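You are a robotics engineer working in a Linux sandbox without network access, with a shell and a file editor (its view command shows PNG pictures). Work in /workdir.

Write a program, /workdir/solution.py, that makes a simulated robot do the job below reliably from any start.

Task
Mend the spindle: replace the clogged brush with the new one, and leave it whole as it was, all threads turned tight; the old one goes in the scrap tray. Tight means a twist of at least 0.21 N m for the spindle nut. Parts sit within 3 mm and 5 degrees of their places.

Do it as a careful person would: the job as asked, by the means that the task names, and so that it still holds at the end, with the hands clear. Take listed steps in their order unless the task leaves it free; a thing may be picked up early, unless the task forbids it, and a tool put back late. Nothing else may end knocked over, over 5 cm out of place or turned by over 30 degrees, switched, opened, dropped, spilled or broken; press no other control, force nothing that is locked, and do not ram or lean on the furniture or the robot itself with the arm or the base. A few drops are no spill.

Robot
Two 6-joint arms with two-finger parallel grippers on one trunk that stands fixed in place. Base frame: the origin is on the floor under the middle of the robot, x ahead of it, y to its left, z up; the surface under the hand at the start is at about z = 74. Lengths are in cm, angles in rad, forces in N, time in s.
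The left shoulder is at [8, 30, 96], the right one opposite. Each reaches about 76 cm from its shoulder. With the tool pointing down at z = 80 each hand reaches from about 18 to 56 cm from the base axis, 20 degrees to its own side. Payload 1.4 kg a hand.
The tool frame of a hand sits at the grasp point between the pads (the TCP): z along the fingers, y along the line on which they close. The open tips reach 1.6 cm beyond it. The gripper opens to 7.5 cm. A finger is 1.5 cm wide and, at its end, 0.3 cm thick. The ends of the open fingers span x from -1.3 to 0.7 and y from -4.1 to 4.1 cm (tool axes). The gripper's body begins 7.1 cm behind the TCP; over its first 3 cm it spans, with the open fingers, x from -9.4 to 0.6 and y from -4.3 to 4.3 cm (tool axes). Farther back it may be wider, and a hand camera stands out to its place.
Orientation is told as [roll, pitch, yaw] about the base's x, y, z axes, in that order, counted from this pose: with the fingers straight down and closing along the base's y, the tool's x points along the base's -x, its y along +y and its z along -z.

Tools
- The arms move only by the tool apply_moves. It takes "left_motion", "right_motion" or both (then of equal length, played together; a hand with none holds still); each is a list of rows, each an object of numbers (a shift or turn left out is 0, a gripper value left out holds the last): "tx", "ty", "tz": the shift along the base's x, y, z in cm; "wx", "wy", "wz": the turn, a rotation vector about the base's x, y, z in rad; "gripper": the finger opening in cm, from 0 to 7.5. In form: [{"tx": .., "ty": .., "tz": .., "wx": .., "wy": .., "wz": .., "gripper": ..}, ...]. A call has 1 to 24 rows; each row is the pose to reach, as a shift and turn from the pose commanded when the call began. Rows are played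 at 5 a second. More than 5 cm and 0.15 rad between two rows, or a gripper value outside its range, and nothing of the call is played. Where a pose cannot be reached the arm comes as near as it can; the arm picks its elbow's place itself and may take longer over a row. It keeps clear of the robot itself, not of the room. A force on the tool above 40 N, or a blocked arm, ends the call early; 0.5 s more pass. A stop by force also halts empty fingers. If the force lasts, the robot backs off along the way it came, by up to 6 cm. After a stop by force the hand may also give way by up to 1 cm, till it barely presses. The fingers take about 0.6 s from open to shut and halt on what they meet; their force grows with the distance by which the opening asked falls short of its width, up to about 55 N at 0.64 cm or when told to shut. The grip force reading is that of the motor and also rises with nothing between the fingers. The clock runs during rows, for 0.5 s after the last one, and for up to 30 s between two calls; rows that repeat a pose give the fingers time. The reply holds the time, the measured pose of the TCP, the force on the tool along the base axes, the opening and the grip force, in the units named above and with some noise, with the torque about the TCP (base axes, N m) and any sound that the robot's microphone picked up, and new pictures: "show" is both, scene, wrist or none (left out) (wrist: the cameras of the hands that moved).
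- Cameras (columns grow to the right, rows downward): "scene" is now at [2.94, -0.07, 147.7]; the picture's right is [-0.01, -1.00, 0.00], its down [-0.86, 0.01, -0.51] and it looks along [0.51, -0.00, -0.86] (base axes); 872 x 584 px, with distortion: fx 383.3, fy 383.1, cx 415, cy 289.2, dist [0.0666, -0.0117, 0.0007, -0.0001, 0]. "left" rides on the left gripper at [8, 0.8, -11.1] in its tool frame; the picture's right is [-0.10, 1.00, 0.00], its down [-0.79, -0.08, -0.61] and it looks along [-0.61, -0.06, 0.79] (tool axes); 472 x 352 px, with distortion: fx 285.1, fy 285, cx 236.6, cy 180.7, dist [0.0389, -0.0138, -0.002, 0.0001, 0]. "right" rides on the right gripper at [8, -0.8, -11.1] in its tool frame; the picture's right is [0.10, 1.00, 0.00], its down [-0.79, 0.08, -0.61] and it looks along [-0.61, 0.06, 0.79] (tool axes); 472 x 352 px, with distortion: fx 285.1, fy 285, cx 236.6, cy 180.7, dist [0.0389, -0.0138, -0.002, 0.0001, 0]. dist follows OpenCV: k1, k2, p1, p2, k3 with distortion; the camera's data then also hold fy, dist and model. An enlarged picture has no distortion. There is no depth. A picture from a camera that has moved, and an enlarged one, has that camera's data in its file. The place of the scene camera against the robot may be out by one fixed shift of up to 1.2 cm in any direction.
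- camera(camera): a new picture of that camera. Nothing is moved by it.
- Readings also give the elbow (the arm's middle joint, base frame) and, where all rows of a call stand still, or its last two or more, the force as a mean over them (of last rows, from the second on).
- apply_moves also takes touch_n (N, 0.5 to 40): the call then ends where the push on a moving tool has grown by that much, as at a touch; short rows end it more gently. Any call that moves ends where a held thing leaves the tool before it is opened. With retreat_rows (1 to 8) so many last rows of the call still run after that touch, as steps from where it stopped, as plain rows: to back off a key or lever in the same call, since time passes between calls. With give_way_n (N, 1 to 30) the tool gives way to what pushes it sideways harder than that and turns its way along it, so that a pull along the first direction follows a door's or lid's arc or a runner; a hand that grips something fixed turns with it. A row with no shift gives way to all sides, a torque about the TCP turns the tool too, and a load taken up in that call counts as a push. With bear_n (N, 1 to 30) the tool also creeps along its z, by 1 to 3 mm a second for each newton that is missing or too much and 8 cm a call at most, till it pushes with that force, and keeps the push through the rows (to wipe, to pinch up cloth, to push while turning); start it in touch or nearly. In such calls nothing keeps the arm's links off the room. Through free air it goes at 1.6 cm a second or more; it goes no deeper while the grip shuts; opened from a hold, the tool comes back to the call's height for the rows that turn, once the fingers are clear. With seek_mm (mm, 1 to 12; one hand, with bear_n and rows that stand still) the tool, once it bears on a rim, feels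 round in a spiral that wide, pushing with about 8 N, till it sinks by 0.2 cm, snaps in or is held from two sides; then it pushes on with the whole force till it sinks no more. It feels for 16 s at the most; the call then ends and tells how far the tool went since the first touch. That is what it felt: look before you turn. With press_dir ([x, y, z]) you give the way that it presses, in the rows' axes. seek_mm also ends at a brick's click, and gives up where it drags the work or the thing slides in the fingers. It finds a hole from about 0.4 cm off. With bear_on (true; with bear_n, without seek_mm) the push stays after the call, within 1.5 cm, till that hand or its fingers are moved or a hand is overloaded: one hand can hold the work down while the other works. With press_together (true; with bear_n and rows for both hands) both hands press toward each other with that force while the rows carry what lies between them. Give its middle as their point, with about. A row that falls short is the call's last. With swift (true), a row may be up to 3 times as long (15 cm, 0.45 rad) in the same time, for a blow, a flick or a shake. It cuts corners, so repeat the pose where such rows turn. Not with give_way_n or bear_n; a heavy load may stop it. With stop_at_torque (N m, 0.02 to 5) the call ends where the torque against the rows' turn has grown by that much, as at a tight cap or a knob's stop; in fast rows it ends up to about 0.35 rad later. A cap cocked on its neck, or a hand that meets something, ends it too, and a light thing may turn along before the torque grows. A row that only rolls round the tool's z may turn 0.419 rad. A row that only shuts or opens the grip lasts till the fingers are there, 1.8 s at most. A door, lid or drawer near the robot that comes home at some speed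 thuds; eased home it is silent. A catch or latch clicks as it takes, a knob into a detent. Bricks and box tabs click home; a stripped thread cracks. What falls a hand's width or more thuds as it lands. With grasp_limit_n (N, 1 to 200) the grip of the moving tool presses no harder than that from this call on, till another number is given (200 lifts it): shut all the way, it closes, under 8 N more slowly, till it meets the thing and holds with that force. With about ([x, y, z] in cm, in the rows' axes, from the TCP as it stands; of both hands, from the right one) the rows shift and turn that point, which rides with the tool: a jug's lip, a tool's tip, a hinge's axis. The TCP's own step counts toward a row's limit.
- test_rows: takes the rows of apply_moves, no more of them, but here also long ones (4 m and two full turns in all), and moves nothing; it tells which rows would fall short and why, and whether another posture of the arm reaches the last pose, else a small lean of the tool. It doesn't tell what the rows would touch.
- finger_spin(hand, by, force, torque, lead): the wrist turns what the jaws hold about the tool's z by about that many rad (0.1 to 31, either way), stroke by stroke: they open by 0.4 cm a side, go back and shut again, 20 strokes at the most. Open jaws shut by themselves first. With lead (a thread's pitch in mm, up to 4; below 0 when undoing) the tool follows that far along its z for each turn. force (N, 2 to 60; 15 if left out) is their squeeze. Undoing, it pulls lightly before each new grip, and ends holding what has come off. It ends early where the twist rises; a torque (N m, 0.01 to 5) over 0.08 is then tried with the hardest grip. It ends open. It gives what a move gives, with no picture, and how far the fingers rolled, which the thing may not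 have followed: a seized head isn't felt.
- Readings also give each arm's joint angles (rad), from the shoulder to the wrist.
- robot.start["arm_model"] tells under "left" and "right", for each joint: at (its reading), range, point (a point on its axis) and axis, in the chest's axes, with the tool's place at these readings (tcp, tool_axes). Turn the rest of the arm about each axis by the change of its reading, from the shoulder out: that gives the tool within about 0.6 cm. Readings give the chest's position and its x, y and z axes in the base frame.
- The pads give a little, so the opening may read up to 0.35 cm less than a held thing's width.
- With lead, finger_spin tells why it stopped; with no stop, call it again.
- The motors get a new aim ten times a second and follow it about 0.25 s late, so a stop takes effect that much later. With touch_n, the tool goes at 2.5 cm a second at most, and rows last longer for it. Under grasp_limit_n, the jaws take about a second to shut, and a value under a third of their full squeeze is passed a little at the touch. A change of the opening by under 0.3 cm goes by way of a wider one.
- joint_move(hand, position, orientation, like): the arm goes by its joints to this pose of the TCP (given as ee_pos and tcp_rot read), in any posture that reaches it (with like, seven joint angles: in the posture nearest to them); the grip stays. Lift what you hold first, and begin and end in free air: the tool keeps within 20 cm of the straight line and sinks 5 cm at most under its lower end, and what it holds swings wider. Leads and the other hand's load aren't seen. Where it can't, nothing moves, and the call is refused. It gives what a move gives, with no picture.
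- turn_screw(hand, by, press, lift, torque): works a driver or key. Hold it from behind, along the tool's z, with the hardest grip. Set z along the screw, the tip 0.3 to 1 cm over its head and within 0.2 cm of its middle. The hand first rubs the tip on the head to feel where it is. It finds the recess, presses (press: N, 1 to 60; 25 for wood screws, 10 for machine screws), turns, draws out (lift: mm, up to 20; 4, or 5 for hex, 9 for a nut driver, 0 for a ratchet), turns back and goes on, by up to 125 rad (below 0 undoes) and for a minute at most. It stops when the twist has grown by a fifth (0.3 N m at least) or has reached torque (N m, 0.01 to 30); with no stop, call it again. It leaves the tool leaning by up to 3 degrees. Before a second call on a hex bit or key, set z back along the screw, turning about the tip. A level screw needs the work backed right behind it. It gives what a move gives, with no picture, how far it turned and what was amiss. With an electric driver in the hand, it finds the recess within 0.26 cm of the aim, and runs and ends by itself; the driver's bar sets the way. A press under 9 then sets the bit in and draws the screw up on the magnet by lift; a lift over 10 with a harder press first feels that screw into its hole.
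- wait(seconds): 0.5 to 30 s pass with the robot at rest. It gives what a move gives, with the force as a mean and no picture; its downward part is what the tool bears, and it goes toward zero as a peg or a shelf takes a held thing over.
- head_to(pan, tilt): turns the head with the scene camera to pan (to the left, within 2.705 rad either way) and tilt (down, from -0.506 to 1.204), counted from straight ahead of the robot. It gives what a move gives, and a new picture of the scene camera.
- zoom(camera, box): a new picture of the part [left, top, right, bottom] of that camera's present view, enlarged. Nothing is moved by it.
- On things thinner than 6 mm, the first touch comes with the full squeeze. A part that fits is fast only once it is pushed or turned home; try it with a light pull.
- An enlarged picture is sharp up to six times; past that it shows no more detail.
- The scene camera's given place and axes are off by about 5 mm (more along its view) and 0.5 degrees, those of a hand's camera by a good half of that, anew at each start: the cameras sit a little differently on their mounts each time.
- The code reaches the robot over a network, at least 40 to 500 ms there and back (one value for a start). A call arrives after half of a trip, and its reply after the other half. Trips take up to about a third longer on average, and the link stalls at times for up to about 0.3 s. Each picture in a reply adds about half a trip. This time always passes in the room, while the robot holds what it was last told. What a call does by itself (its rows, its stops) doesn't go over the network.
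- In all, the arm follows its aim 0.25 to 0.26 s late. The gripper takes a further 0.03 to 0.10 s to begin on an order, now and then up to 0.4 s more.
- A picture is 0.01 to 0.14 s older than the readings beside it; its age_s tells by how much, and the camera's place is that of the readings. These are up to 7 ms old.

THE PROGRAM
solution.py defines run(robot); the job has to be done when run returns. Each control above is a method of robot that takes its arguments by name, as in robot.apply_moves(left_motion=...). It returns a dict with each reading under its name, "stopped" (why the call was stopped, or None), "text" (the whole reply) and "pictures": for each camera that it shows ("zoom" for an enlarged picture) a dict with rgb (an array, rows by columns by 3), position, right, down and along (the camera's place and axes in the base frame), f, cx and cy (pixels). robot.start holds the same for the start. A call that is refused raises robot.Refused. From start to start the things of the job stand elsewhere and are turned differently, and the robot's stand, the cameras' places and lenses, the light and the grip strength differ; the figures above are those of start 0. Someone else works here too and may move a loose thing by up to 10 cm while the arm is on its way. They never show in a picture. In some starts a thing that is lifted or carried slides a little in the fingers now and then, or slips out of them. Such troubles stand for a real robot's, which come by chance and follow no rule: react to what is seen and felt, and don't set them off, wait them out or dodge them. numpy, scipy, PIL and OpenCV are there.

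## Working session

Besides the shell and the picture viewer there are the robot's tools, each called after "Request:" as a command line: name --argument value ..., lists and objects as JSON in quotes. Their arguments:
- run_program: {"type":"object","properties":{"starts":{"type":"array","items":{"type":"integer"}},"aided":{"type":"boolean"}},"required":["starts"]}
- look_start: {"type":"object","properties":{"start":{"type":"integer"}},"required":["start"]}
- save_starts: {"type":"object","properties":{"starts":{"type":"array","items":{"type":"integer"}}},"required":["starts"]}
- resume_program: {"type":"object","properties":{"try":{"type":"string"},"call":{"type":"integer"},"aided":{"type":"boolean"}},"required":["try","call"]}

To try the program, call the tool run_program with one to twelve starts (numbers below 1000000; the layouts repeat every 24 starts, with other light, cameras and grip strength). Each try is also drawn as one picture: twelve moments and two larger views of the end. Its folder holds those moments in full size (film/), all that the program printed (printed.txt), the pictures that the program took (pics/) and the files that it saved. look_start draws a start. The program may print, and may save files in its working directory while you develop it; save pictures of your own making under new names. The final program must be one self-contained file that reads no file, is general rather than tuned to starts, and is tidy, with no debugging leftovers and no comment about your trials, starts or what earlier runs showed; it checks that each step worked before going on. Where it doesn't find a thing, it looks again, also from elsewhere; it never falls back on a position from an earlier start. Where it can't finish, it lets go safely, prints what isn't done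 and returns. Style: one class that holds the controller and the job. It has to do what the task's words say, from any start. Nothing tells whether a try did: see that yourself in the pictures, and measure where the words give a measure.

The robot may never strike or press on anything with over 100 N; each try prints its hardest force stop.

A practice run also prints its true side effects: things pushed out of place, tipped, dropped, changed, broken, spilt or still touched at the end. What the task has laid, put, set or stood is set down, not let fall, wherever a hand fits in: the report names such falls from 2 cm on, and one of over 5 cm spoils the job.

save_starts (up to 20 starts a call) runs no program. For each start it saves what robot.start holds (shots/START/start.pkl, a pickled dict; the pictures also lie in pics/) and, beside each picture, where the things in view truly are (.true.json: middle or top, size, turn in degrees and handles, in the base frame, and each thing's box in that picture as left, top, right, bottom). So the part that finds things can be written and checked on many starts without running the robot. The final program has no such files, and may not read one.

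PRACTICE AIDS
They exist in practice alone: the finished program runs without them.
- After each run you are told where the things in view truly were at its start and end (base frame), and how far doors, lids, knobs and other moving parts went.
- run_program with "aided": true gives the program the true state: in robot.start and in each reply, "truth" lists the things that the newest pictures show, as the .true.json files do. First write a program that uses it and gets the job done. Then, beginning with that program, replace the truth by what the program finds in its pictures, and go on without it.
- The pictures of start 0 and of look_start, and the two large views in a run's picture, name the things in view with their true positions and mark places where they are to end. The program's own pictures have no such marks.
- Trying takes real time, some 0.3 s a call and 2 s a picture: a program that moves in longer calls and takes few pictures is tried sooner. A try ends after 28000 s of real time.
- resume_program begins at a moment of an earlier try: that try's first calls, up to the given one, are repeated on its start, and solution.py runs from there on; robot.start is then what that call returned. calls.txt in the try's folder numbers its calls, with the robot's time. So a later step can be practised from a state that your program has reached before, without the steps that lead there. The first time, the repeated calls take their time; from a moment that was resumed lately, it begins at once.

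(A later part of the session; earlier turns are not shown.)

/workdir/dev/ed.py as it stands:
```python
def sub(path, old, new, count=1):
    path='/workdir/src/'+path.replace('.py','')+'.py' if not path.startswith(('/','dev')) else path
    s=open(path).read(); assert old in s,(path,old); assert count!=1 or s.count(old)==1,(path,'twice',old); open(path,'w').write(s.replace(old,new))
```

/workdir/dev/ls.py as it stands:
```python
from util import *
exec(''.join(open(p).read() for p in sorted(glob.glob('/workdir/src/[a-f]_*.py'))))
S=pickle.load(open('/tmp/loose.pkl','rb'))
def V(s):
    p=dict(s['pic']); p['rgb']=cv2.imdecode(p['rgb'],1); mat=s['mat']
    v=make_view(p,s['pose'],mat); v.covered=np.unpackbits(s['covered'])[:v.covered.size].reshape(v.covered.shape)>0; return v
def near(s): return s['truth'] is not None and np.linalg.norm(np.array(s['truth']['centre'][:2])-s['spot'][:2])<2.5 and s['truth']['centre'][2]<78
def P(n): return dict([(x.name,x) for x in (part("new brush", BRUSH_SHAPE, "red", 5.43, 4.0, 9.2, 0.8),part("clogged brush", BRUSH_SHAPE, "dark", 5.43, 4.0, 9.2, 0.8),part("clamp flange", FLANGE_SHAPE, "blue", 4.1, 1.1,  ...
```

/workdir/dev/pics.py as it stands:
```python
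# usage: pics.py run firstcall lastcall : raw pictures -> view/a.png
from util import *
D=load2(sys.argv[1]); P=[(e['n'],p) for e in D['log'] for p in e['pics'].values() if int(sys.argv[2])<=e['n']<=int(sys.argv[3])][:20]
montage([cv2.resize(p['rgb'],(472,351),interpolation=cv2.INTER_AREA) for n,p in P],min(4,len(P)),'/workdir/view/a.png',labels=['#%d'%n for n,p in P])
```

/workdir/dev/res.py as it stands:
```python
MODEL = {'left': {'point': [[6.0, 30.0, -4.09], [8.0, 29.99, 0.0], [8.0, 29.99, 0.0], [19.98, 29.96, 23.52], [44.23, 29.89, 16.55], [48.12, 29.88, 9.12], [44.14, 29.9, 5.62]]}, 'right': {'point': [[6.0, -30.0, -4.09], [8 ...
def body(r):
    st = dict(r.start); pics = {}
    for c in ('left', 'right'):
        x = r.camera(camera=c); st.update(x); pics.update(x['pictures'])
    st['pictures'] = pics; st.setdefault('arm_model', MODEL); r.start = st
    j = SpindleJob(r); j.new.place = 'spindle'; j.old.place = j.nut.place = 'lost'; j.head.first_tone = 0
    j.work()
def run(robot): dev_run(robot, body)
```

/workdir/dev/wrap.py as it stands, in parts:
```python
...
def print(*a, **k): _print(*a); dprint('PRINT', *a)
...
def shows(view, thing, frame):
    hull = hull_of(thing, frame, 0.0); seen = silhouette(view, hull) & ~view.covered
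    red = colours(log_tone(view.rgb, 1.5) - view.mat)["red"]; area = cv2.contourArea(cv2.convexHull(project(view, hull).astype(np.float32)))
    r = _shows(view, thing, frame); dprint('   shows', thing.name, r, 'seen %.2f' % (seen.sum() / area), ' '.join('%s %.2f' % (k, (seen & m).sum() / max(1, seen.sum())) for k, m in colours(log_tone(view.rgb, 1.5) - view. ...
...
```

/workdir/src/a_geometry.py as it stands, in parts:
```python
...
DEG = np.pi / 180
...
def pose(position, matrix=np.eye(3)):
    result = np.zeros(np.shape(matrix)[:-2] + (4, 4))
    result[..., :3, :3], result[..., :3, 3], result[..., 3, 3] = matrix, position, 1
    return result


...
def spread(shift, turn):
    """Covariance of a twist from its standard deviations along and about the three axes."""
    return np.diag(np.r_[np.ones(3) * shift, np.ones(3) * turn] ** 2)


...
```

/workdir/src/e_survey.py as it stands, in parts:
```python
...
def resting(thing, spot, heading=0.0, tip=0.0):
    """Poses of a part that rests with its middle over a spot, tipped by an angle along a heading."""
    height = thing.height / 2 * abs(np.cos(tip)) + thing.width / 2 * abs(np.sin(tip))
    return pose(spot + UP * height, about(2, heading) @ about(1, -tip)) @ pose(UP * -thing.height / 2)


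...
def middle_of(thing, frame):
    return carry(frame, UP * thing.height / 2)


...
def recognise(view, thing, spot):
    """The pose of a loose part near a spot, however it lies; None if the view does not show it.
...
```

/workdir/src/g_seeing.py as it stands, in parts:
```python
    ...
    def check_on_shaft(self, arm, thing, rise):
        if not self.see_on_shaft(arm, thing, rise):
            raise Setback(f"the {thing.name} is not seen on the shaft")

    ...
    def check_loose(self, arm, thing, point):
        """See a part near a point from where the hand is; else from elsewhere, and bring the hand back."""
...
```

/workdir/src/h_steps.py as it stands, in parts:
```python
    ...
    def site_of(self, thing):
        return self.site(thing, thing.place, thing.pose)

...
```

```bash
cd /workdir; cp keep/final_a.py solution.py; awk '/dropped for practice/{f=1} f' runs/022_start41/dev.txt | grep -a "see_loose spindle\|PRINT\|draw_out\|search\|reach_for" | cut -c1-150 | head -34
```

```text
PRINT Setback: dropped for practice.
  #178 see_loose spindle nut False lost rise 0.00  ([38.1, 10.8, 75.4], 90)
  #179 see_loose spindle nut False lost rise 0.00  ([38.1, 10.8, 75.4], 90)
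#179 t=316.9 search ['spindle nut']
  #186 see_loose spindle nut False lost rise 0.00  ([38.1, 10.8, 75.4], 90)
  #187 see_loose spindle nut False lost rise 0.00  ([38.1, 10.8, 75.4], 90)
  #188 see_loose spindle nut False lost rise 0.00  ([38.1, 10.8, 75.4], 90)
  #189 see_loose spindle nut False lost rise 0.00  ([38.1, 10.8, 75.4], 90)
  #192 see_loose spindle nut True table rise 0.00 (array([38.08, 12.02, 75.55]), 'tip 90') ([38.1, 10.8, 75.4], 90)
#192 t=375.3 reach_for ['spindle nut', '.']
  #201 see_loose spindle nut True table rise 0.00 (array([37.81, 12.26, 75.6 ]), 'tip 90') ([38.1, 10.8, 75.4], 90)
  #215 see_loose spindle nut False lost rise 0.00  ([47.6, -2.8, 75.4], 61)
  #217 see_loose spindle nut False lost rise 0.00  ([47.6, -2.8, 75.4], 61)
  #219 see_loose spindle nut False lost rise 0.00  ([47.6, -2.8, 75.4], 61)
PRINT Setback: the spindle nut is not where it was.
#223 t=464.4 search ['spindle nut']
  #232 see_loose spindle nut False lost rise 0.00  ([47.6, -2.8, 75.4], 61)
  #235 see_loose spindle nut False lost rise 0.00  ([47.6, -2.8, 75.4], 61)
  #236 see_loose spindle nut False lost rise 0.00  ([47.6, -2.8, 75.4], 61)
  #237 see_loose spindle nut False lost rise 0.00  ([47.6, -2.8, 75.4], 61)
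  #238 see_loose spindle nut False lost rise 0.00  ([47.6, -2.8, 75.4], 61)
  #241 see_loose spindle nut False lost rise 0.00  ([47.6, -2.8, 75.4], 61)
  #242 see_loose spindle nut False lost rise 0.00  ([47.6, -2.8, 75.4], 61)
  #245 see_loose spindle nut False lost rise 0.00  ([47.6, -2.8, 75.4], 61)
  #248 see_loose spindle nut False lost rise 0.00  ([47.6, -2.8, 75.4], 61)
  #249 see_loose spindle nut False lost rise 0.00  ([47.6, -2.8, 75.4], 61)
  #252 see_loose spindle nut False lost rise 0.00  ([47.6, -2.8, 75.4], 61)
  #253 see_loose spindle nut False lost rise 0.00  ([47.6, -2.8, 75.4], 61)
  #254 see_loose spindle nut False lost rise 0.00  ([47.6, -2.8, 75.4], 61)
  #257 see_loose spindle nut False lost rise 0.00  ([47.6, -2.8, 75.4], 61)
  #260 see_loose spindle nut False lost rise 0.00  ([47.6, -2.8, 75.4], 61)
  #261 see_loose spindle nut False lost rise 0.00  ([47.6, -2.8, 75.4], 61)
  #262 see_loose spindle nut False lost rise 0.00  ([47.6, -2.8, 75.4], 61)
  #263 see_loose spindle nut False lost rise 0.00  ([47.6, -2.8, 75.4], 61)
```

```bash
cd /workdir && awk '/^  #201 see_loose/{f=1} f' runs/022_start41/dev.txt | grep -av "^   fit\|silhouette\|shows" | cut -c1-200 | head -14;  grep -a "see_loose spindle nut True\|PRINT\|draw_out" runs/022_start41/dev.txt | cut -c1-150 | tail -16; python dev/pics.py 22:41 215 222
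```

```text
  #201 see_loose spindle nut True table rise 0.00 (array([37.81, 12.26, 75.6 ]), 'tip 90') ([38.1, 10.8, 75.4], 90)
  #202 glide ['.', '.'] ->  t 413.7 tip [-11.34   2.6    1.6 ] rot [-0.047, -0.347, 1.471] F [0.7, 1.1, 1.1] T [0.0, 0.02, 0.01] w 5.28 0.1
  #203 shut_hand ['spindle nut', 200] ->  t 415.1 tip [-11.24   2.63   1.6 ] rot [-0.052, -0.354, 1.472] F [-1.1, -0.5, 0.9] T [-0.01, 0.03, -0.01] w 2.6 50.3
  #205 glide ['.'] ->  held [-11.6    1.11   5.68] lean [ 7.28 56.82] true [37.8, 10.5, 79.3] 91 t 418.7 tip [-11.45   2.25   5.65] rot [-0.04, -0.333, 1.47] F [1.5, 0.4, -2.3] T [0.03, 0.0, 0.01] w 2
  #206 inspect_grip [] -> True held [-11.63   1.13   5.5 ] lean [ 6.47 56.93] true [37.8, 10.5, 79.3] 91 t 418.7 tip [-11.45   2.25   5.65] rot [-0.04, -0.333, 1.47] F [1.5, 0.4, -2.3] T [0.03, 0.0, 0
#206 t=418.7 put_aside ['right']
  #207 glide ['.'] ->  held [-11.72   1.01   5.76] lean [ 6.51 56.92] true [37.7, 10.5, 79.6] 91 t 423.9 tip [-11.54   2.13   5.91] rot [-0.036, -0.326, 1.468] F [-1.0, -2.0, -0.6] T [0.02, -0.03, 0.0
   bare #209 True [48. -2. 74.]
#209 t=427.2 set_down ['right', '.', -1.0551368914805845, 1.6]
  #210 inspect_grip [] -> True held [ -2.28 -12.28   5.19] lean [41.72 28.47] true [47.4, -2.9, 79.8] 62 t 427.2 tip [ -1.54 -11.83   5.88] rot [-0.004, -0.841, 0.602] F [1.1, 0.1, -1.3] T [-0.04, 0.0
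  #211 glide ['.', '.'] ->  held [ -2.09 -12.35   1.87] lean [41.56 27.93] true [47.7, -3.0, 76.5] 61 t 430.4 tip [ -1.36 -11.92   2.57] rot [-0.002, -0.857, 0.594] F [-0.7, 0.4, 0.1] T [-0.02, -0.01,
  #212 glide ['.'] ->  held [ -2.09 -12.38   0.76] lean [41.59 27.88] true [47.7, -3.0, 75.4] 61 t 432.4 tip [ -1.36 -11.94   1.46] rot [0.0, -0.857, 0.592] F [-0.5, -0.9, 2.0] T [-0.05, 0.04, -0.01] 
  #214 glide ['.'] ->  t 435.6 tip [ -1.62 -12.05   5.68] rot [0.001, -0.852, 0.588] F [-0.8, 0.1, -0.8] T [0.01, 0.01, 0.01] w 4.34 0.1
  #215 see_loose spindle nut False lost rise 0.00  ([47.6, -2.8, 75.4], 61)
  #357 see_loose spindle nut True table rise 0.00 (array([32.26, 38.68, 74.2 ]), 'tip 32') ([47.6, -2.8, 75.4], 61)
PRINT Setback: the spindle nut is not where it was.
PRINT Setback: the spindle nut is nowhere to be seen.
  #566 see_loose spindle nut True table rise 0.00 (array([62.93, -5.41, 75.11]), 'tip 23') ([47.6, -2.8, 75.4], 61)
#566 t=1784.2 draw_out ['spindle nut']
PRINT Setback: no hand can get at the spindle nut.
  #659 see_loose spindle nut True table rise 0.00 (array([60.37, 42.41, 75.38]), 'tip 84') ([47.6, -2.8, 75.4], 61)
PRINT Setback: the spindle nut is not where it was.
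  #727 see_loose spindle nut True table rise 0.00 (array([62.9 , -5.39, 75.11]), 'tip 22') ([47.6, -2.8, 75.4], 61)
#727 t=2420.2 draw_out ['spindle nut']
PRINT Setback: no hand can get at the spindle nut.
PRINT Setback: the spindle nut is nowhere to be seen.
  #955 see_loose spindle nut True table rise 0.00 (array([61.06, 30.24, 74.27]), 'tip 32') ([47.6, -2.8, 75.4], 61)
PRINT Setback: the spindle nut is not where it was.
PRINT Not done: the spindle nut is not seen at its place (spindle); the nut is not known to be tight.
PRINT DEV real 4818 s cpu 2309 s calls 960
```

View /workdir/view/a.png

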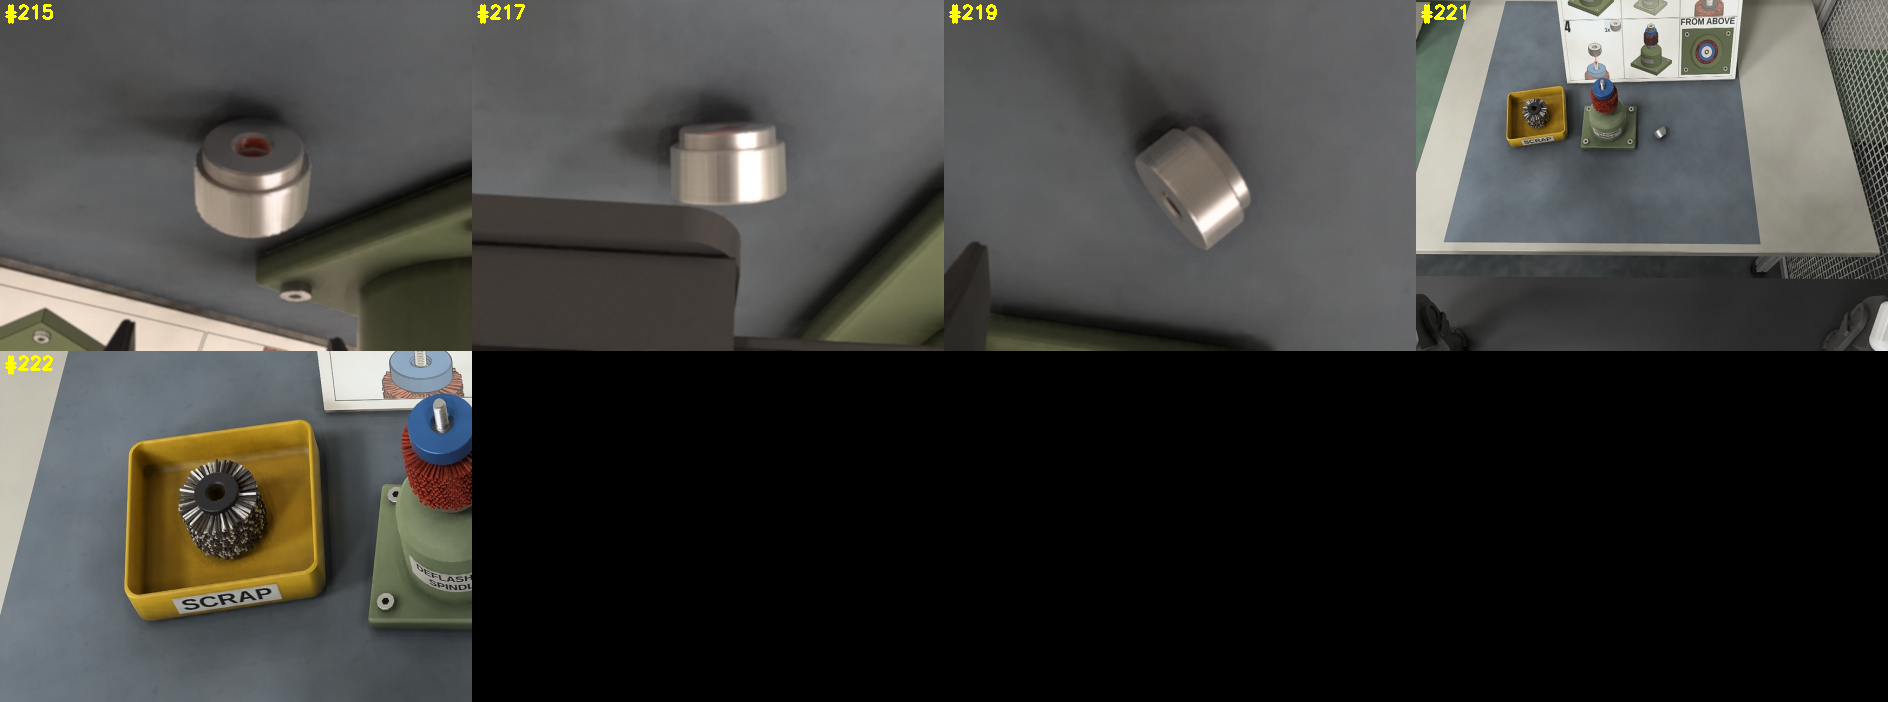

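```bash
cd /workdir && cat dev/mkset.py dev/reg.py; ls -la /workdir/*.pkl /tmp/*.pkl 2>/dev/null
```

```text
# collect every recognise() call with its truth -> /tmp/loose.pkl
from util import *
import os
S=[]
exec(''.join(open(p).read() for p in sorted(glob.glob('/workdir/src/[a-e]_*.py'))))
for d in sorted(sum([glob.glob(f'/workdir/runs/{int(r):03d}_*') for r in sys.argv[1:]],[])):
    D=pickle.load(open(d+'/log.pkl','rb')); L=D['log']; done=set()
    mats={}
    def mat_of(cam):
        if cam not in mats:
            w=dict(min([q for e in L for q in e['pics'].values() if e['kw'].get('camera')==cam][:8],key=lambda q:q['f'])); w['rgb']=cv2.imdecode(w['rgb'],1)
            mats[cam]=mat_tone(make_view(w,camera_pose(w),None),np.hypot(MAP_X-38,MAP_Y/2)<14)
        return mats[cam]
    lines=[l.split() for l in open(d+'/dev.txt') if ' see_loose ' in l]
    names={int(l[0][1:]):(l[2]+' '+l[3],l[4]) for l in lines}
    for f in D['fits']:
        if f['who']!='recognise' or f['n'] in done: continue
        done.add(f['n']); e=L[f['pic']]; p=list(e['pics'].values())[0]; name,res=names[f['n']]
        t=e['truth']; t=t['things'] if isinstance(t,dict) else t; t=[x for x in t if x['name']==name]
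        S.append(dict(tag=os.path.basename(d).replace('_start',':')+'#%d'%f['n'],name=name,res=res,cam=e['kw']['camera'],pic=p,pose=f['pose'],covered=f['covered'],spot=f['frame'][:3,3],truth=t[0] if t else None,mat=f['mat'] if 'mat' in f else mat_of(e['kw']['camera'])))
pickle.dump(S,open('/tmp/loose.pkl','wb')); print(len(S))
from ls import *
N=[s for s in S if not (s['tag'].startswith('018:27') and 181<int(s['tag'].split('#')[1])<250)]
for s in N[int(sys.argv[1])::2]:
    th=P(s['name']); v=V(s); r=recognise(v,th,s['spot']); ok=r is not None and shows(v,th,r)
    if not near(s):
        if ok: print('FALSE+',s['tag'],s['name'],s['cam'],middle_of(th,r),s['truth'] and s['truth']['centre'],'tip %.0f'%(np.arccos(r[2,2])/DEG),flush=True)
    elif not ok: print('MISS',s['tag'],s['name'],s['cam'],'was',s['res'],r is not None,flush=True)
    else:
        tip=np.arccos(np.clip(r[2,2],-1,1))/DEG; t=s['truth']['tilt']; e=abs(tip-t) if th.underside else min(abs(tip-t),abs(180-tip-t))
        if e>8 or t==90: print('TIP',s['tag'],s['name'],s['cam'],'%.0f'%tip,t,'facing %.2f'%facing(v,th,r),flush=True)
-rw-r--r-- 1 agent agent  14685049 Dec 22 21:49 /tmp/d15_12.pkl
-rw-r--r-- 1 agent agent  13183663 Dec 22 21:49 /tmp/d15_14.pkl
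-rw-r--r-- 1 agent agent  12155634 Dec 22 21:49 /tmp/d15_16.pkl
-rw-r--r-- 1 agent agent  13683430 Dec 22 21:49 /tmp/d15_17.pkl
-rw-r--r-- 1 agent agent  14681702 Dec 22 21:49 /tmp/d15_18.pkl
-rw-r--r-- 1 agent agent  14179829 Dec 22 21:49 /tmp/d15_20.pkl
-rw-r--r-- 1 agent agent  10159864 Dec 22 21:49 /tmp/d15_21.pkl
-rw-r--r-- 1 agent agent  14685631 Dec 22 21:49 /tmp/d15_22.pkl
-rw-r--r-- 1 agent agent  14682639 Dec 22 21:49 /tmp/d15_23.pkl
-rw-r--r-- 1 agent agent 190293142 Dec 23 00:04 /tmp/loose.pkl
```

```bash
cd /workdir && cat dev/ls.py; mv /tmp/loose.pkl /tmp/loose_old.pkl; python dev/mkset.py 21 22; cat > dev/lean.py <<'EOF'
from ls import *
import time
N=[s for s in S if s['name']=='spindle nut' and near(s) and s['truth']['tilt'] not in (0,1,180,179)]
print(len(N),sum(s['truth']['tilt']==61 for s in N))
N=[s for s in N if s['truth']['tilt']==61][:24]+[s for s in N if s['truth']['tilt']!=61]
for s in N[int(sys.argv[1])::2]:
    th=P(s['name']); v=V(s); t=time.time(); r=recognise(v,th,s['spot']); ok=r is not None and shows(v,th,r)
    print(s['tag'],s['cam'],'was',s['res'],'true',s['truth']['tilt'],'dist %.0f'%np.linalg.norm(v.pose[:3,3]-s['spot']),'->',ok,r is not None and ('%.0f'%(np.arccos(np.clip(r[2,2],-1,1))/DEG),'%.0f'%(np.arctan2(r[1,2],r[0,2])/DEG),(middle_of(th,r)-s['truth']['centre']).round(1).tolist()),'%.1fs'%(time.time()-t),flush=True)
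EOF
python - <<'EOF'
import sys; sys.path.insert(0,'dev')
from ed import sub
sub('e_survey','''for turn in (0, -30, 30, -60, 60, 90)]
''','''for turn in (0, -30, 30, -60, 60, 90)]
    if thing.underside:
        guesses += [(resting(thing, np.r_[middle_of(thing, lying.pose)[:2], spot[2] - 0.15], heading, ON_COLLAR),
                     spread([0.5, 0.5, 0.25], [4 * DEG, 4 * DEG, 12 * DEG])) for heading in np.arange(8) * np.pi / 4]
''')
sub('b_shapes','''FLANGE_SHAPE =''','''ON_COLLAR = 62 * DEG  # the nut can also rest tipped by this angle, on the rims of its body and collar
FLANGE_SHAPE =''')
EOF
(timeout 500 python dev/lean.py 0 > /tmp/a1.txt 2>&1 &); timeout 500 python dev/lean.py 1 > /tmp/a2.txt 2>&1; sleep 15; sort /tmp/a1.txt /tmp/a2.txt | cut -c1-120
```

```text
from util import *
exec(''.join(open(p).read() for p in sorted(glob.glob('/workdir/src/[a-f]_*.py'))))
S=pickle.load(open('/tmp/loose.pkl','rb'))
def V(s):
    p=dict(s['pic']); p['rgb']=cv2.imdecode(p['rgb'],1); mat=s['mat']
    v=make_view(p,s['pose'],mat); v.covered=np.unpackbits(s['covered'])[:v.covered.size].reshape(v.covered.shape)>0; return v
def near(s): return s['truth'] is not None and np.linalg.norm(np.array(s['truth']['centre'][:2])-s['spot'][:2])<2.5 and s['truth']['centre'][2]<78
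def P(n): return dict([(x.name,x) for x in (part("new brush", BRUSH_SHAPE, "red", 5.43, 4.0, 9.2, 0.8),part("clogged brush", BRUSH_SHAPE, "dark", 5.43, 4.0, 9.2, 0.8),part("clamp flange", FLANGE_SHAPE, "blue", 4.1, 1.1, 13.2, 0.35),part("spindle nut", NUT_SHAPE, "grey", 2.75, 1.6, 14.3, 0.4, underside=NUT_UNDERSIDE))])[n]
0
0 0
0 0
```

```bash
cd /workdir && sed -i "s/if f\['who'\]!='recognise' or f\['n'\] in done: continue/if f['who'] not in ('recognise','fit_part') or f['n'] in done or f['n'] not in names: continue/" dev/mkset.py && python dev/mkset.py 21 22 && ((timeout 400 python dev/lean.py 0 > /tmp/a1.txt 2>&1 &); timeout 400 python dev/lean.py 1 > /tmp/a2.txt 2>&1; sleep 15; sort /tmp/a1.txt /tmp/a2.txt | cut -c1-120)
```

```text
595
021:111#12 scene was True true 90 dist 85 -> True ('90', '-172', [0.1, -0.5, 0.3]) 4.7s
021:111#20 right was False true 90 dist 20 -> False False 12.1s
021:111#22 right was True true 90 dist 30 -> True ('89', '-171', [-0.1, -0.8, 0.0]) 11.0s
021:111#29 right was False true 90 dist 18 -> False False 12.2s
021:111#32 right was True true 90 dist 26 -> True ('90', '-171', [-0.1, -0.8, 0.1]) 13.2s
021:111#36 right was True true 90 dist 18 -> True ('89', '-172', [0.2, -0.4, -0.1]) 12.3s
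021:111#75 right was False true 90 dist 21 -> False False 12.4s
021:111#77 right was False true 90 dist 24 -> False False 12.2s
021:111#79 right was True true 90 dist 23 -> True ('90', '112', [0.2, -0.6, 0.0]) 4.2s
021:111#90 left was True true 90 dist 18 -> True ('90', '112', [0.4, -0.8, 0.4]) 2.4s
022:31#184 scene was True true 90 dist 82 -> True ('90', '-157', [0.3, 0.2, 0.1]) 17.7s
022:31#186 right was True true 90 dist 17 -> True ('89', '-158', [0.3, 0.3, -0.1]) 4.3s
022:34#207 left was False true 90 dist 20 -> False False 12.5s
022:34#209 left was False true 90 dist 25 -> False False 11.7s
022:34#211 left was True true 90 dist 22 -> True ('90', '-139', [-0.4, 0.6, 0.1]) 2.6s
022:34#215 right was True true 90 dist 18 -> True ('90', '-138', [-0.5, 0.9, 0.3]) 4.2s
022:41#178 scene was False true 90 dist 83 -> False False 17.6s
022:41#188 left was False true 90 dist 29 -> False False 12.2s
022:41#192 left was True true 90 dist 29 -> True ('91', '80', [-0.0, 1.2, 0.1]) 8.1s
022:41#201 right was True true 90 dist 20 -> True ('90', '78', [-0.3, 1.5, 0.2]) 11.4s
022:41#215 right was False true 61 dist 18 -> True ('60', '39', [-0.2, 1.0, 0.0]) 12.5s
022:41#217 right was False true 61 dist 28 -> False False 12.0s
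022:41#219 right was False true 61 dist 23 -> False False 12.4s
022:41#508 scene was False true 61 dist 86 -> False False 17.2s
022:41#516 left was False true 61 dist 31 -> True ('61', '39', [-0.5, 0.8, 0.2]) 11.0s
022:41#524 left was False true 61 dist 30 -> False False 12.7s
022:41#542 left was False true 61 dist 35 -> True ('62', '38', [-0.2, 0.9, -0.1]) 10.5s
022:41#551 left was False true 61 dist 32 -> True ('61', '39', [-0.3, 1.0, 0.1]) 13.4s
022:41#556 left was False true 61 dist 38 -> True ('61', '39', [-0.3, 1.1, 0.0]) 11.0s
022:41#571 scene was False true 61 dist 86 -> False False 19.4s
022:41#579 left was False true 61 dist 31 -> True ('61', '39', [-0.5, 0.8, 0.1]) 11.2s
022:41#588 left was False true 61 dist 30 -> False False 13.0s
022:41#607 left was False true 61 dist 35 -> True ('62', '38', [-0.2, 0.9, -0.2]) 8.9s
022:41#615 left was False true 61 dist 32 -> True ('61', '39', [-0.2, 1.0, 0.1]) 13.9s
022:41#621 left was False true 61 dist 38 -> True ('62', '38', [-0.2, 1.1, -0.0]) 10.5s
022:41#631 left was False true 61 dist 34 -> False False 14.1s
022:41#637 left was False true 61 dist 31 -> True ('61', '39', [-0.5, 0.8, 0.2]) 11.8s
022:41#642 left was False true 61 dist 29 -> True ('61', '39', [-0.3, 0.9, 0.2]) 12.9s
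022:41#648 left was False true 61 dist 32 -> False False 12.7s
022:41#668 scene was False true 61 dist 86 -> False False 16.1s
022:41#675 left was False true 61 dist 31 -> True ('61', '39', [-0.5, 0.8, 0.1]) 11.1s
022:41#682 left was False true 61 dist 30 -> False False 12.4s
022:41#700 left was False true 61 dist 36 -> True ('62', '38', [-0.2, 0.9, -0.1]) 9.3s
022:41#711 left was False true 61 dist 32 -> True ('61', '39', [-0.3, 1.0, 0.1]) 13.6s
022:42#203 left was False true 90 dist 20 -> False False 12.5s
022:42#205 left was False true 90 dist 24 -> False False 11.7s
022:42#207 left was True true 90 dist 22 -> True ('89', '-128', [0.1, -0.3, -0.0]) 2.5s
022:42#212 right was True true 90 dist 18 -> True ('90', '-128', [0.2, -0.1, 0.2]) 4.3s
77 53
77 53
```

```bash
cd /workdir && python - <<'EOF'
import sys; sys.path.insert(0,'dev')
from ed import sub
sub('g_seeing','''        thing.missed_at.append(point[:2])
''','')
sub('h_steps','''        if thing.place == "spindle":
            self.check_on_shaft(arm, thing, thing.rise)
        else:
            self.check_loose(arm, thing, middle_of(thing, thing.pose))
        site = self.site_of(thing)
        shift = middle_of(thing, site.pose) - middle_of(thing, planned.pose)
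''','''        expected = middle_of(thing, planned.pose)
        thing.missed_at.append(expected[:2])
        if thing.place == "spindle":
            self.check_on_shaft(arm, thing, thing.rise)
        else:
            self.check_loose(arm, thing, expected)
        site = self.site_of(thing)
        shift = middle_of(thing, site.pose) - expected
''')
sub('h_steps','''        thing.missed_at.append(site.pose[:2, 3])
''','')
sub('f_control','''missed_at lists the points where a close look or the fingers did not find it."""''','''missed_at lists the points where a hand has reached for it without picking it up."""''')
EOF
sed -n '/def reach_for/,/def draw_out/p' src/h_steps.py; awk 'length>120{print FILENAME": "FNR": "length}' src/*.py; dev/mk.sh dev/res.py; sed -n 220,221p runs/022_start41/calls.txt
```

```text
    def reach_for(self, thing, hold):
        """Look at a part from close by and bring the fingers around it.  False if it lies otherwise than planned."""
        arm, planned = hold.arm, self.site_of(thing)
        self.ready(arm)
        self.travel(arm, shifted(hold.tool, UP * planned.rise), hold.opening, rest=2)
        expected = middle_of(thing, planned.pose)
        thing.missed_at.append(expected[:2])
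        if thing.place == "spindle":
            self.check_on_shaft(arm, thing, thing.rise)
        else:
            self.check_loose(arm, thing, expected)
        site = self.site_of(thing)
        shift = middle_of(thing, site.pose) - expected
        if np.linalg.norm(shift) > 1.2 or abs(site.pose[:3, 2] @ planned.pose[:3, 2]) < np.cos(20 * DEG):
            return False
        self.sink(arm, shifted(hold.tool, shift), thing.name)
        return True

    def draw_out(self, thing):
220 464.4 s apply_moves
221 464.5 s zoom
```

Request:
resume_program --try "022_start41" --call 220 --aided true

```text
start 41: the program ran to its end; ended at 3311 s after 397 calls; force stops 0; side effects: none; picture: runs/023_start41/film.png
truly, at the start (base frame, cm): new brush middle [46.1, -4.7, 76.0], turned -66.0 degrees; clamp flange middle [49.3, 9.0, 87.7], turned -90.0 degrees; spindle nut middle [49.3, 9.0, 89.1], turned -90.0 degrees; clogged brush middle [49.3, 9.0, 85.2], turned -90.0 degrees; scrap top [51.3, 25.8, 74.4], turned -81.0 degrees; scrap tray middle [51.3, 25.8, 75.6], turned -81.0 degrees; leaflet middle [71.3, -0.4, 87.3], turned -88.0 degrees
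truly, at the end (base frame, cm): new brush middle [49.3, 9.0, 85.2], turned -50.0 degrees; clamp flange middle [49.3, 9.0, 87.7], turned -95.0 degrees; spindle nut middle [47.6, -2.8, 75.4], turned 2.0 degrees; clogged brush middle [51.5, 25.9, 76.4], turned -89.0 degrees; scrap top [51.3, 25.8, 74.4], turned -81.0 degrees; finger pad middle [35.8, 63.4, 75.5], turned -90.0 degrees; brass thumb nut middle [43.5, 61.5, 74.8], turned -90.0 degrees; scrap tray middle [51.3, 25.8, 75.6], turned -81.0 degrees; brass thumb nut middle [50.1, 61.5, 74.8], turned -90.0 degrees; gripper finger middle [35.8, 73.9, 78.0], turned -90.0 degrees
Setback: the spindle nut is not where it was.
Setback: no hand can get at the spindle nut.
Setback: the spindle nut is not where it was.
Setback: the spindle nut is not where it was.
Setback: no hand can get at the spindle nut.
Setback: no hand can get at the spindle nut.
Setback: no hand can get at the spindle nut.
Not done: the spindle nut is not seen at its place (spindle); the nut is not known to be tight.
DEV real 4022 s cpu 2480 s calls 397
```

```bash
cd /workdir; cp keep/final_a.py solution.py; grep -a "see_loose spindle nut\|PRINT\|draw_out\|reach_for\|search" runs/023_start41/dev.txt | awk '/False lost/{n++; next} {if(n)print "   ("n" misses)"; n=0; print}' | cut -c1-130 | head -40; python dev/pics.py 23:41 9 40
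```

```text
   (4 misses)
#15 t=466.3 search ['spindle nut']
  #28 see_loose spindle nut True table rise 0.00 (array([47.46, -1.72, 75.26]), 'tip 61') ([47.6, -2.8, 75.4], 61)
#28 t=564.5 reach_for ['spindle nut', '.']
   (3 misses)
PRINT Setback: the spindle nut is not where it was.
   (4 misses)
#50 t=642.9 search ['spindle nut']
   (35 misses)
  #114 see_loose spindle nut True table rise 0.00 (array([62.77, -5.36, 75.49]), 'tip 90') ([47.6, -2.8, 75.4], 61)
#114 t=1155.6 draw_out ['spindle nut']
PRINT Setback: no hand can get at the spindle nut.
   (5 misses)
#123 t=1182.8 search ['spindle nut']
   (6 misses)
  #138 see_loose spindle nut True table rise 0.00 (array([47.01,  0.85, 76.58]), 'tip 61') ([47.6, -2.8, 75.4], 61)
#138 t=1329.4 reach_for ['spindle nut', '.']
   (2 misses)
  #145 see_loose spindle nut True table rise 0.00 (array([47.43, -1.88, 75.69]), 'tip 62') ([47.6, -2.8, 75.4], 61)
#146 t=1425.5 reach_for ['spindle nut', '.']
   (3 misses)
PRINT Setback: the spindle nut is not where it was.
   (4 misses)
#161 t=1477.5 search ['spindle nut']
   (26 misses)
  #212 see_loose spindle nut True table rise 0.00 (array([24.6 , -8.77, 75.25]), 'tip 70') ([47.6, -2.8, 75.4], 61)
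#212 t=1914.8 reach_for ['spindle nut', '.']
   (1 misses)
PRINT Setback: the spindle nut is not where it was.
   (4 misses)
#224 t=1945.9 search ['spindle nut']
   (12 misses)
  #249 see_loose spindle nut True table rise 0.00 (array([63.59, -0.79, 76.18]), 'tip 122') ([47.6, -2.8, 75.4], 61)
#249 t=2173.2 draw_out ['spindle nut']
PRINT Setback: no hand can get at the spindle nut.
   (5 misses)
#258 t=2197.8 search ['spindle nut']
   (34 misses)
  #321 see_loose spindle nut True table rise 0.00 (array([62.77, -5.43, 75.51]), 'tip 90') ([47.6, -2.8, 75.4], 61)
#321 t=2744.1 draw_out ['spindle nut']
```

View /workdir/view/a.png

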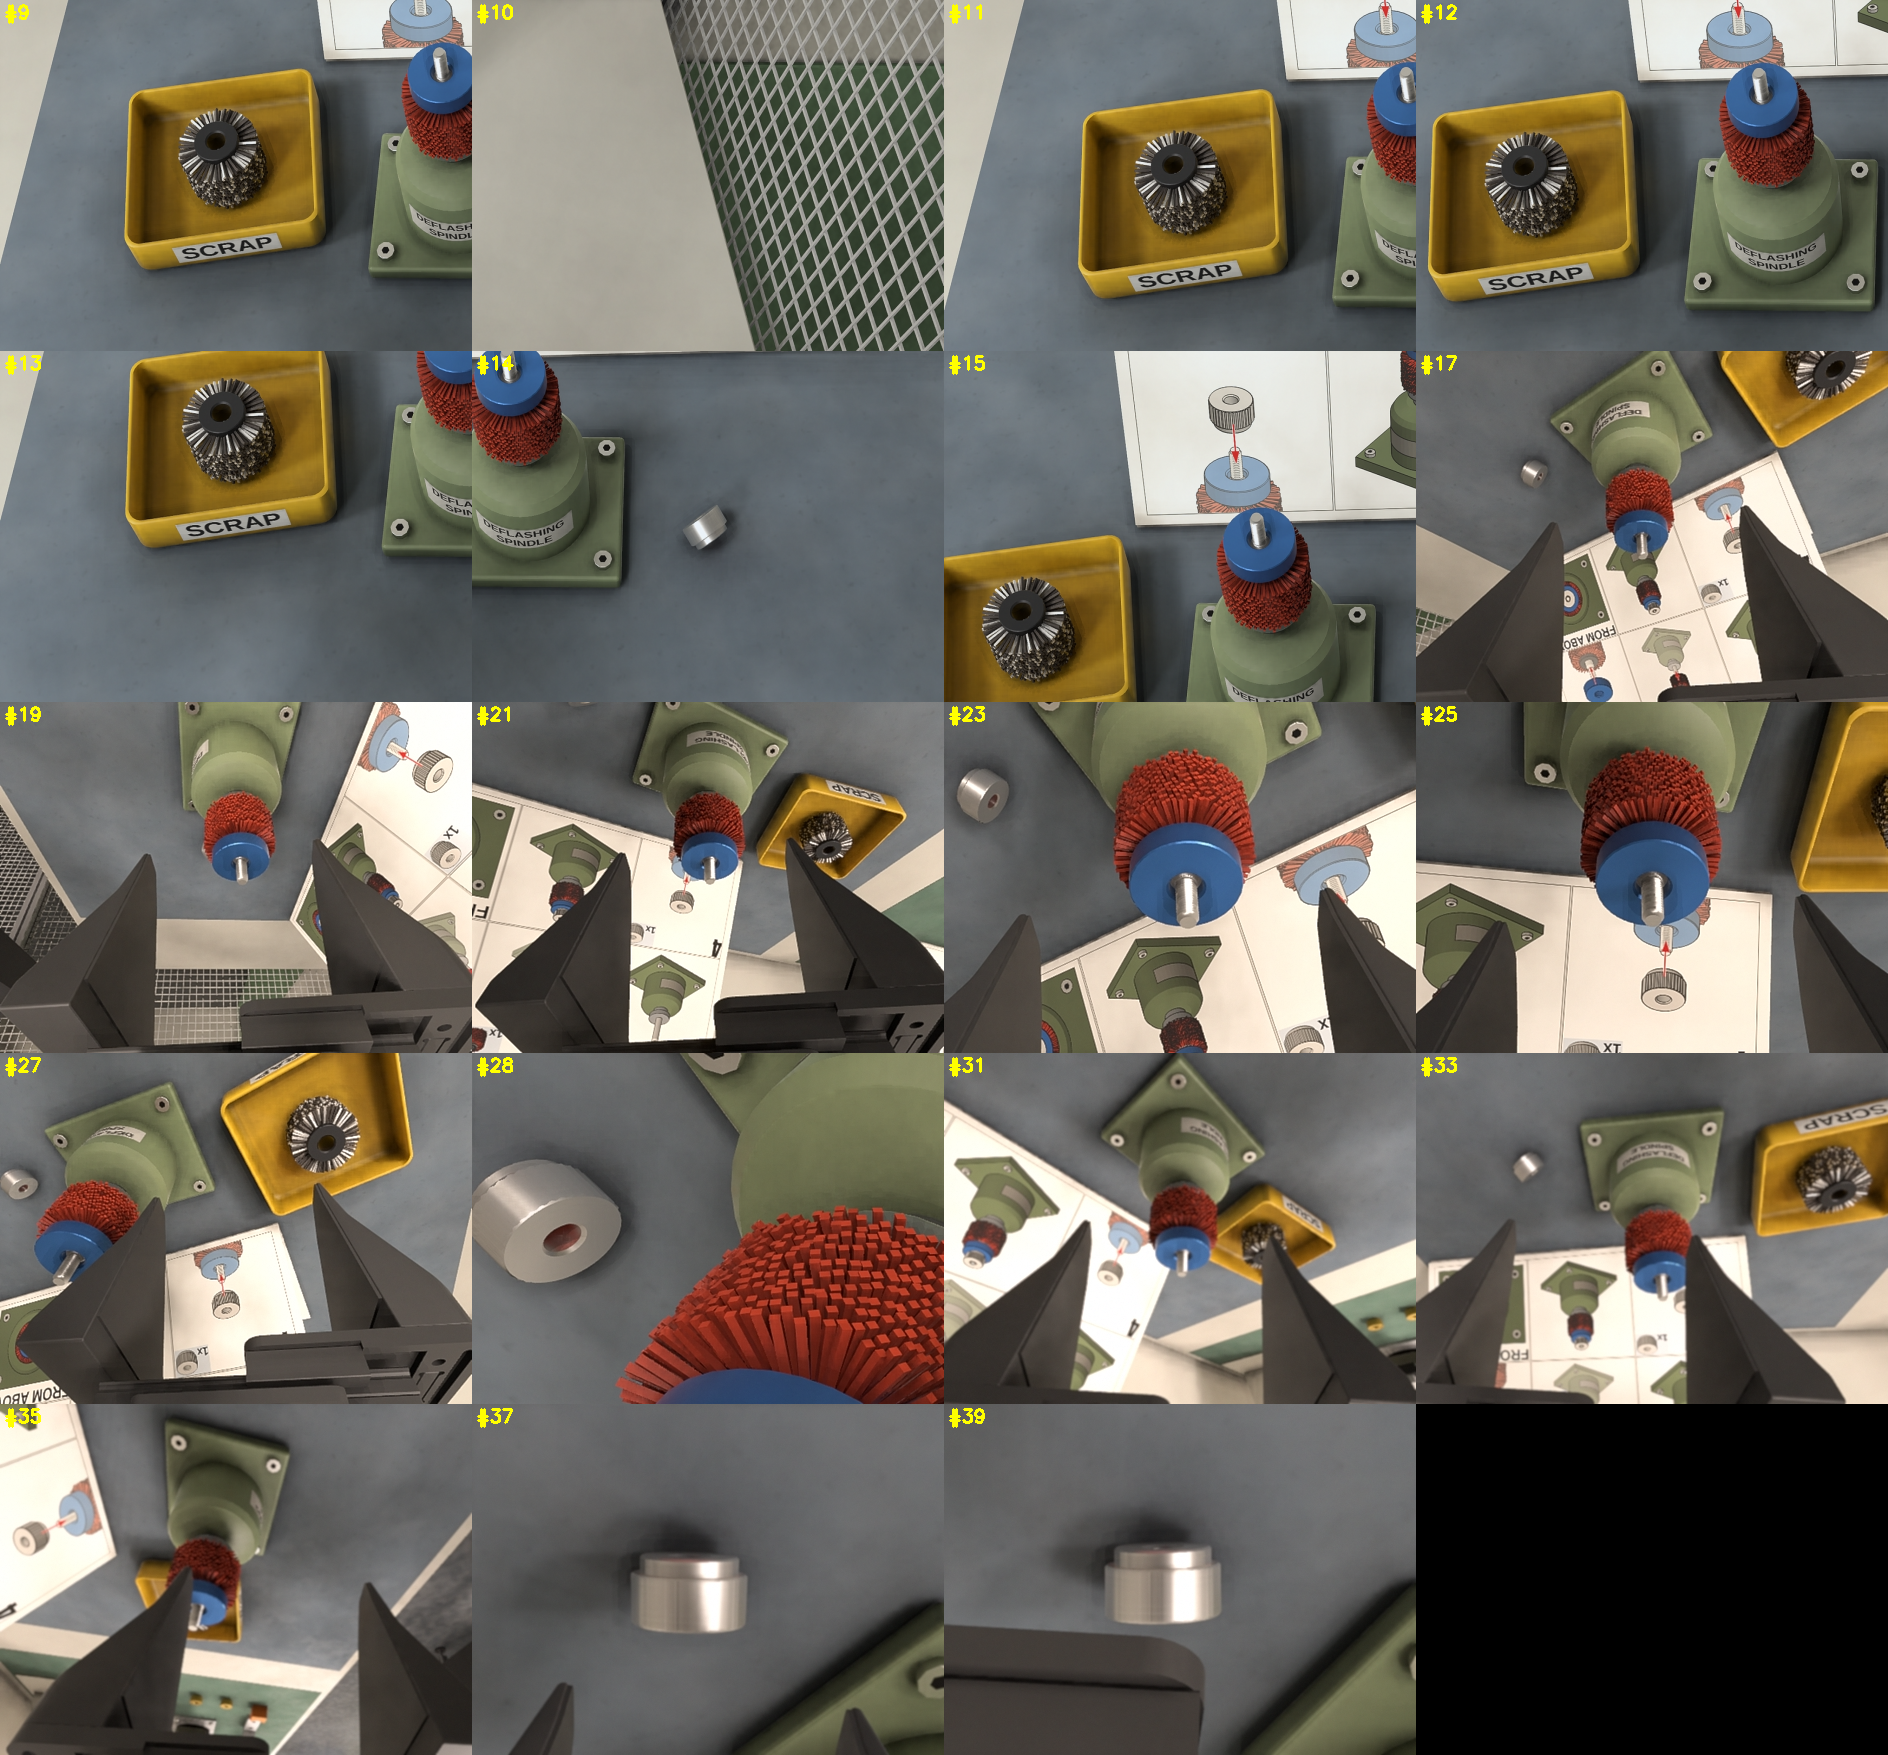

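```bash
cd /workdir && ls && wc -l src/*.py && cmp solution.py keep/final_a.py && echo same
```

```text
dev
keep
pics
runs
shots
solution.py
src
start0
view
   89 src/a_geometry.py
   43 src/b_shapes.py
  240 src/c_vision.py
  179 src/d_arm.py
  198 src/e_survey.py
  271 src/f_control.py
  278 src/g_seeing.py
  510 src/h_steps.py
    4 src/z_run.py
 1812 total
same
```

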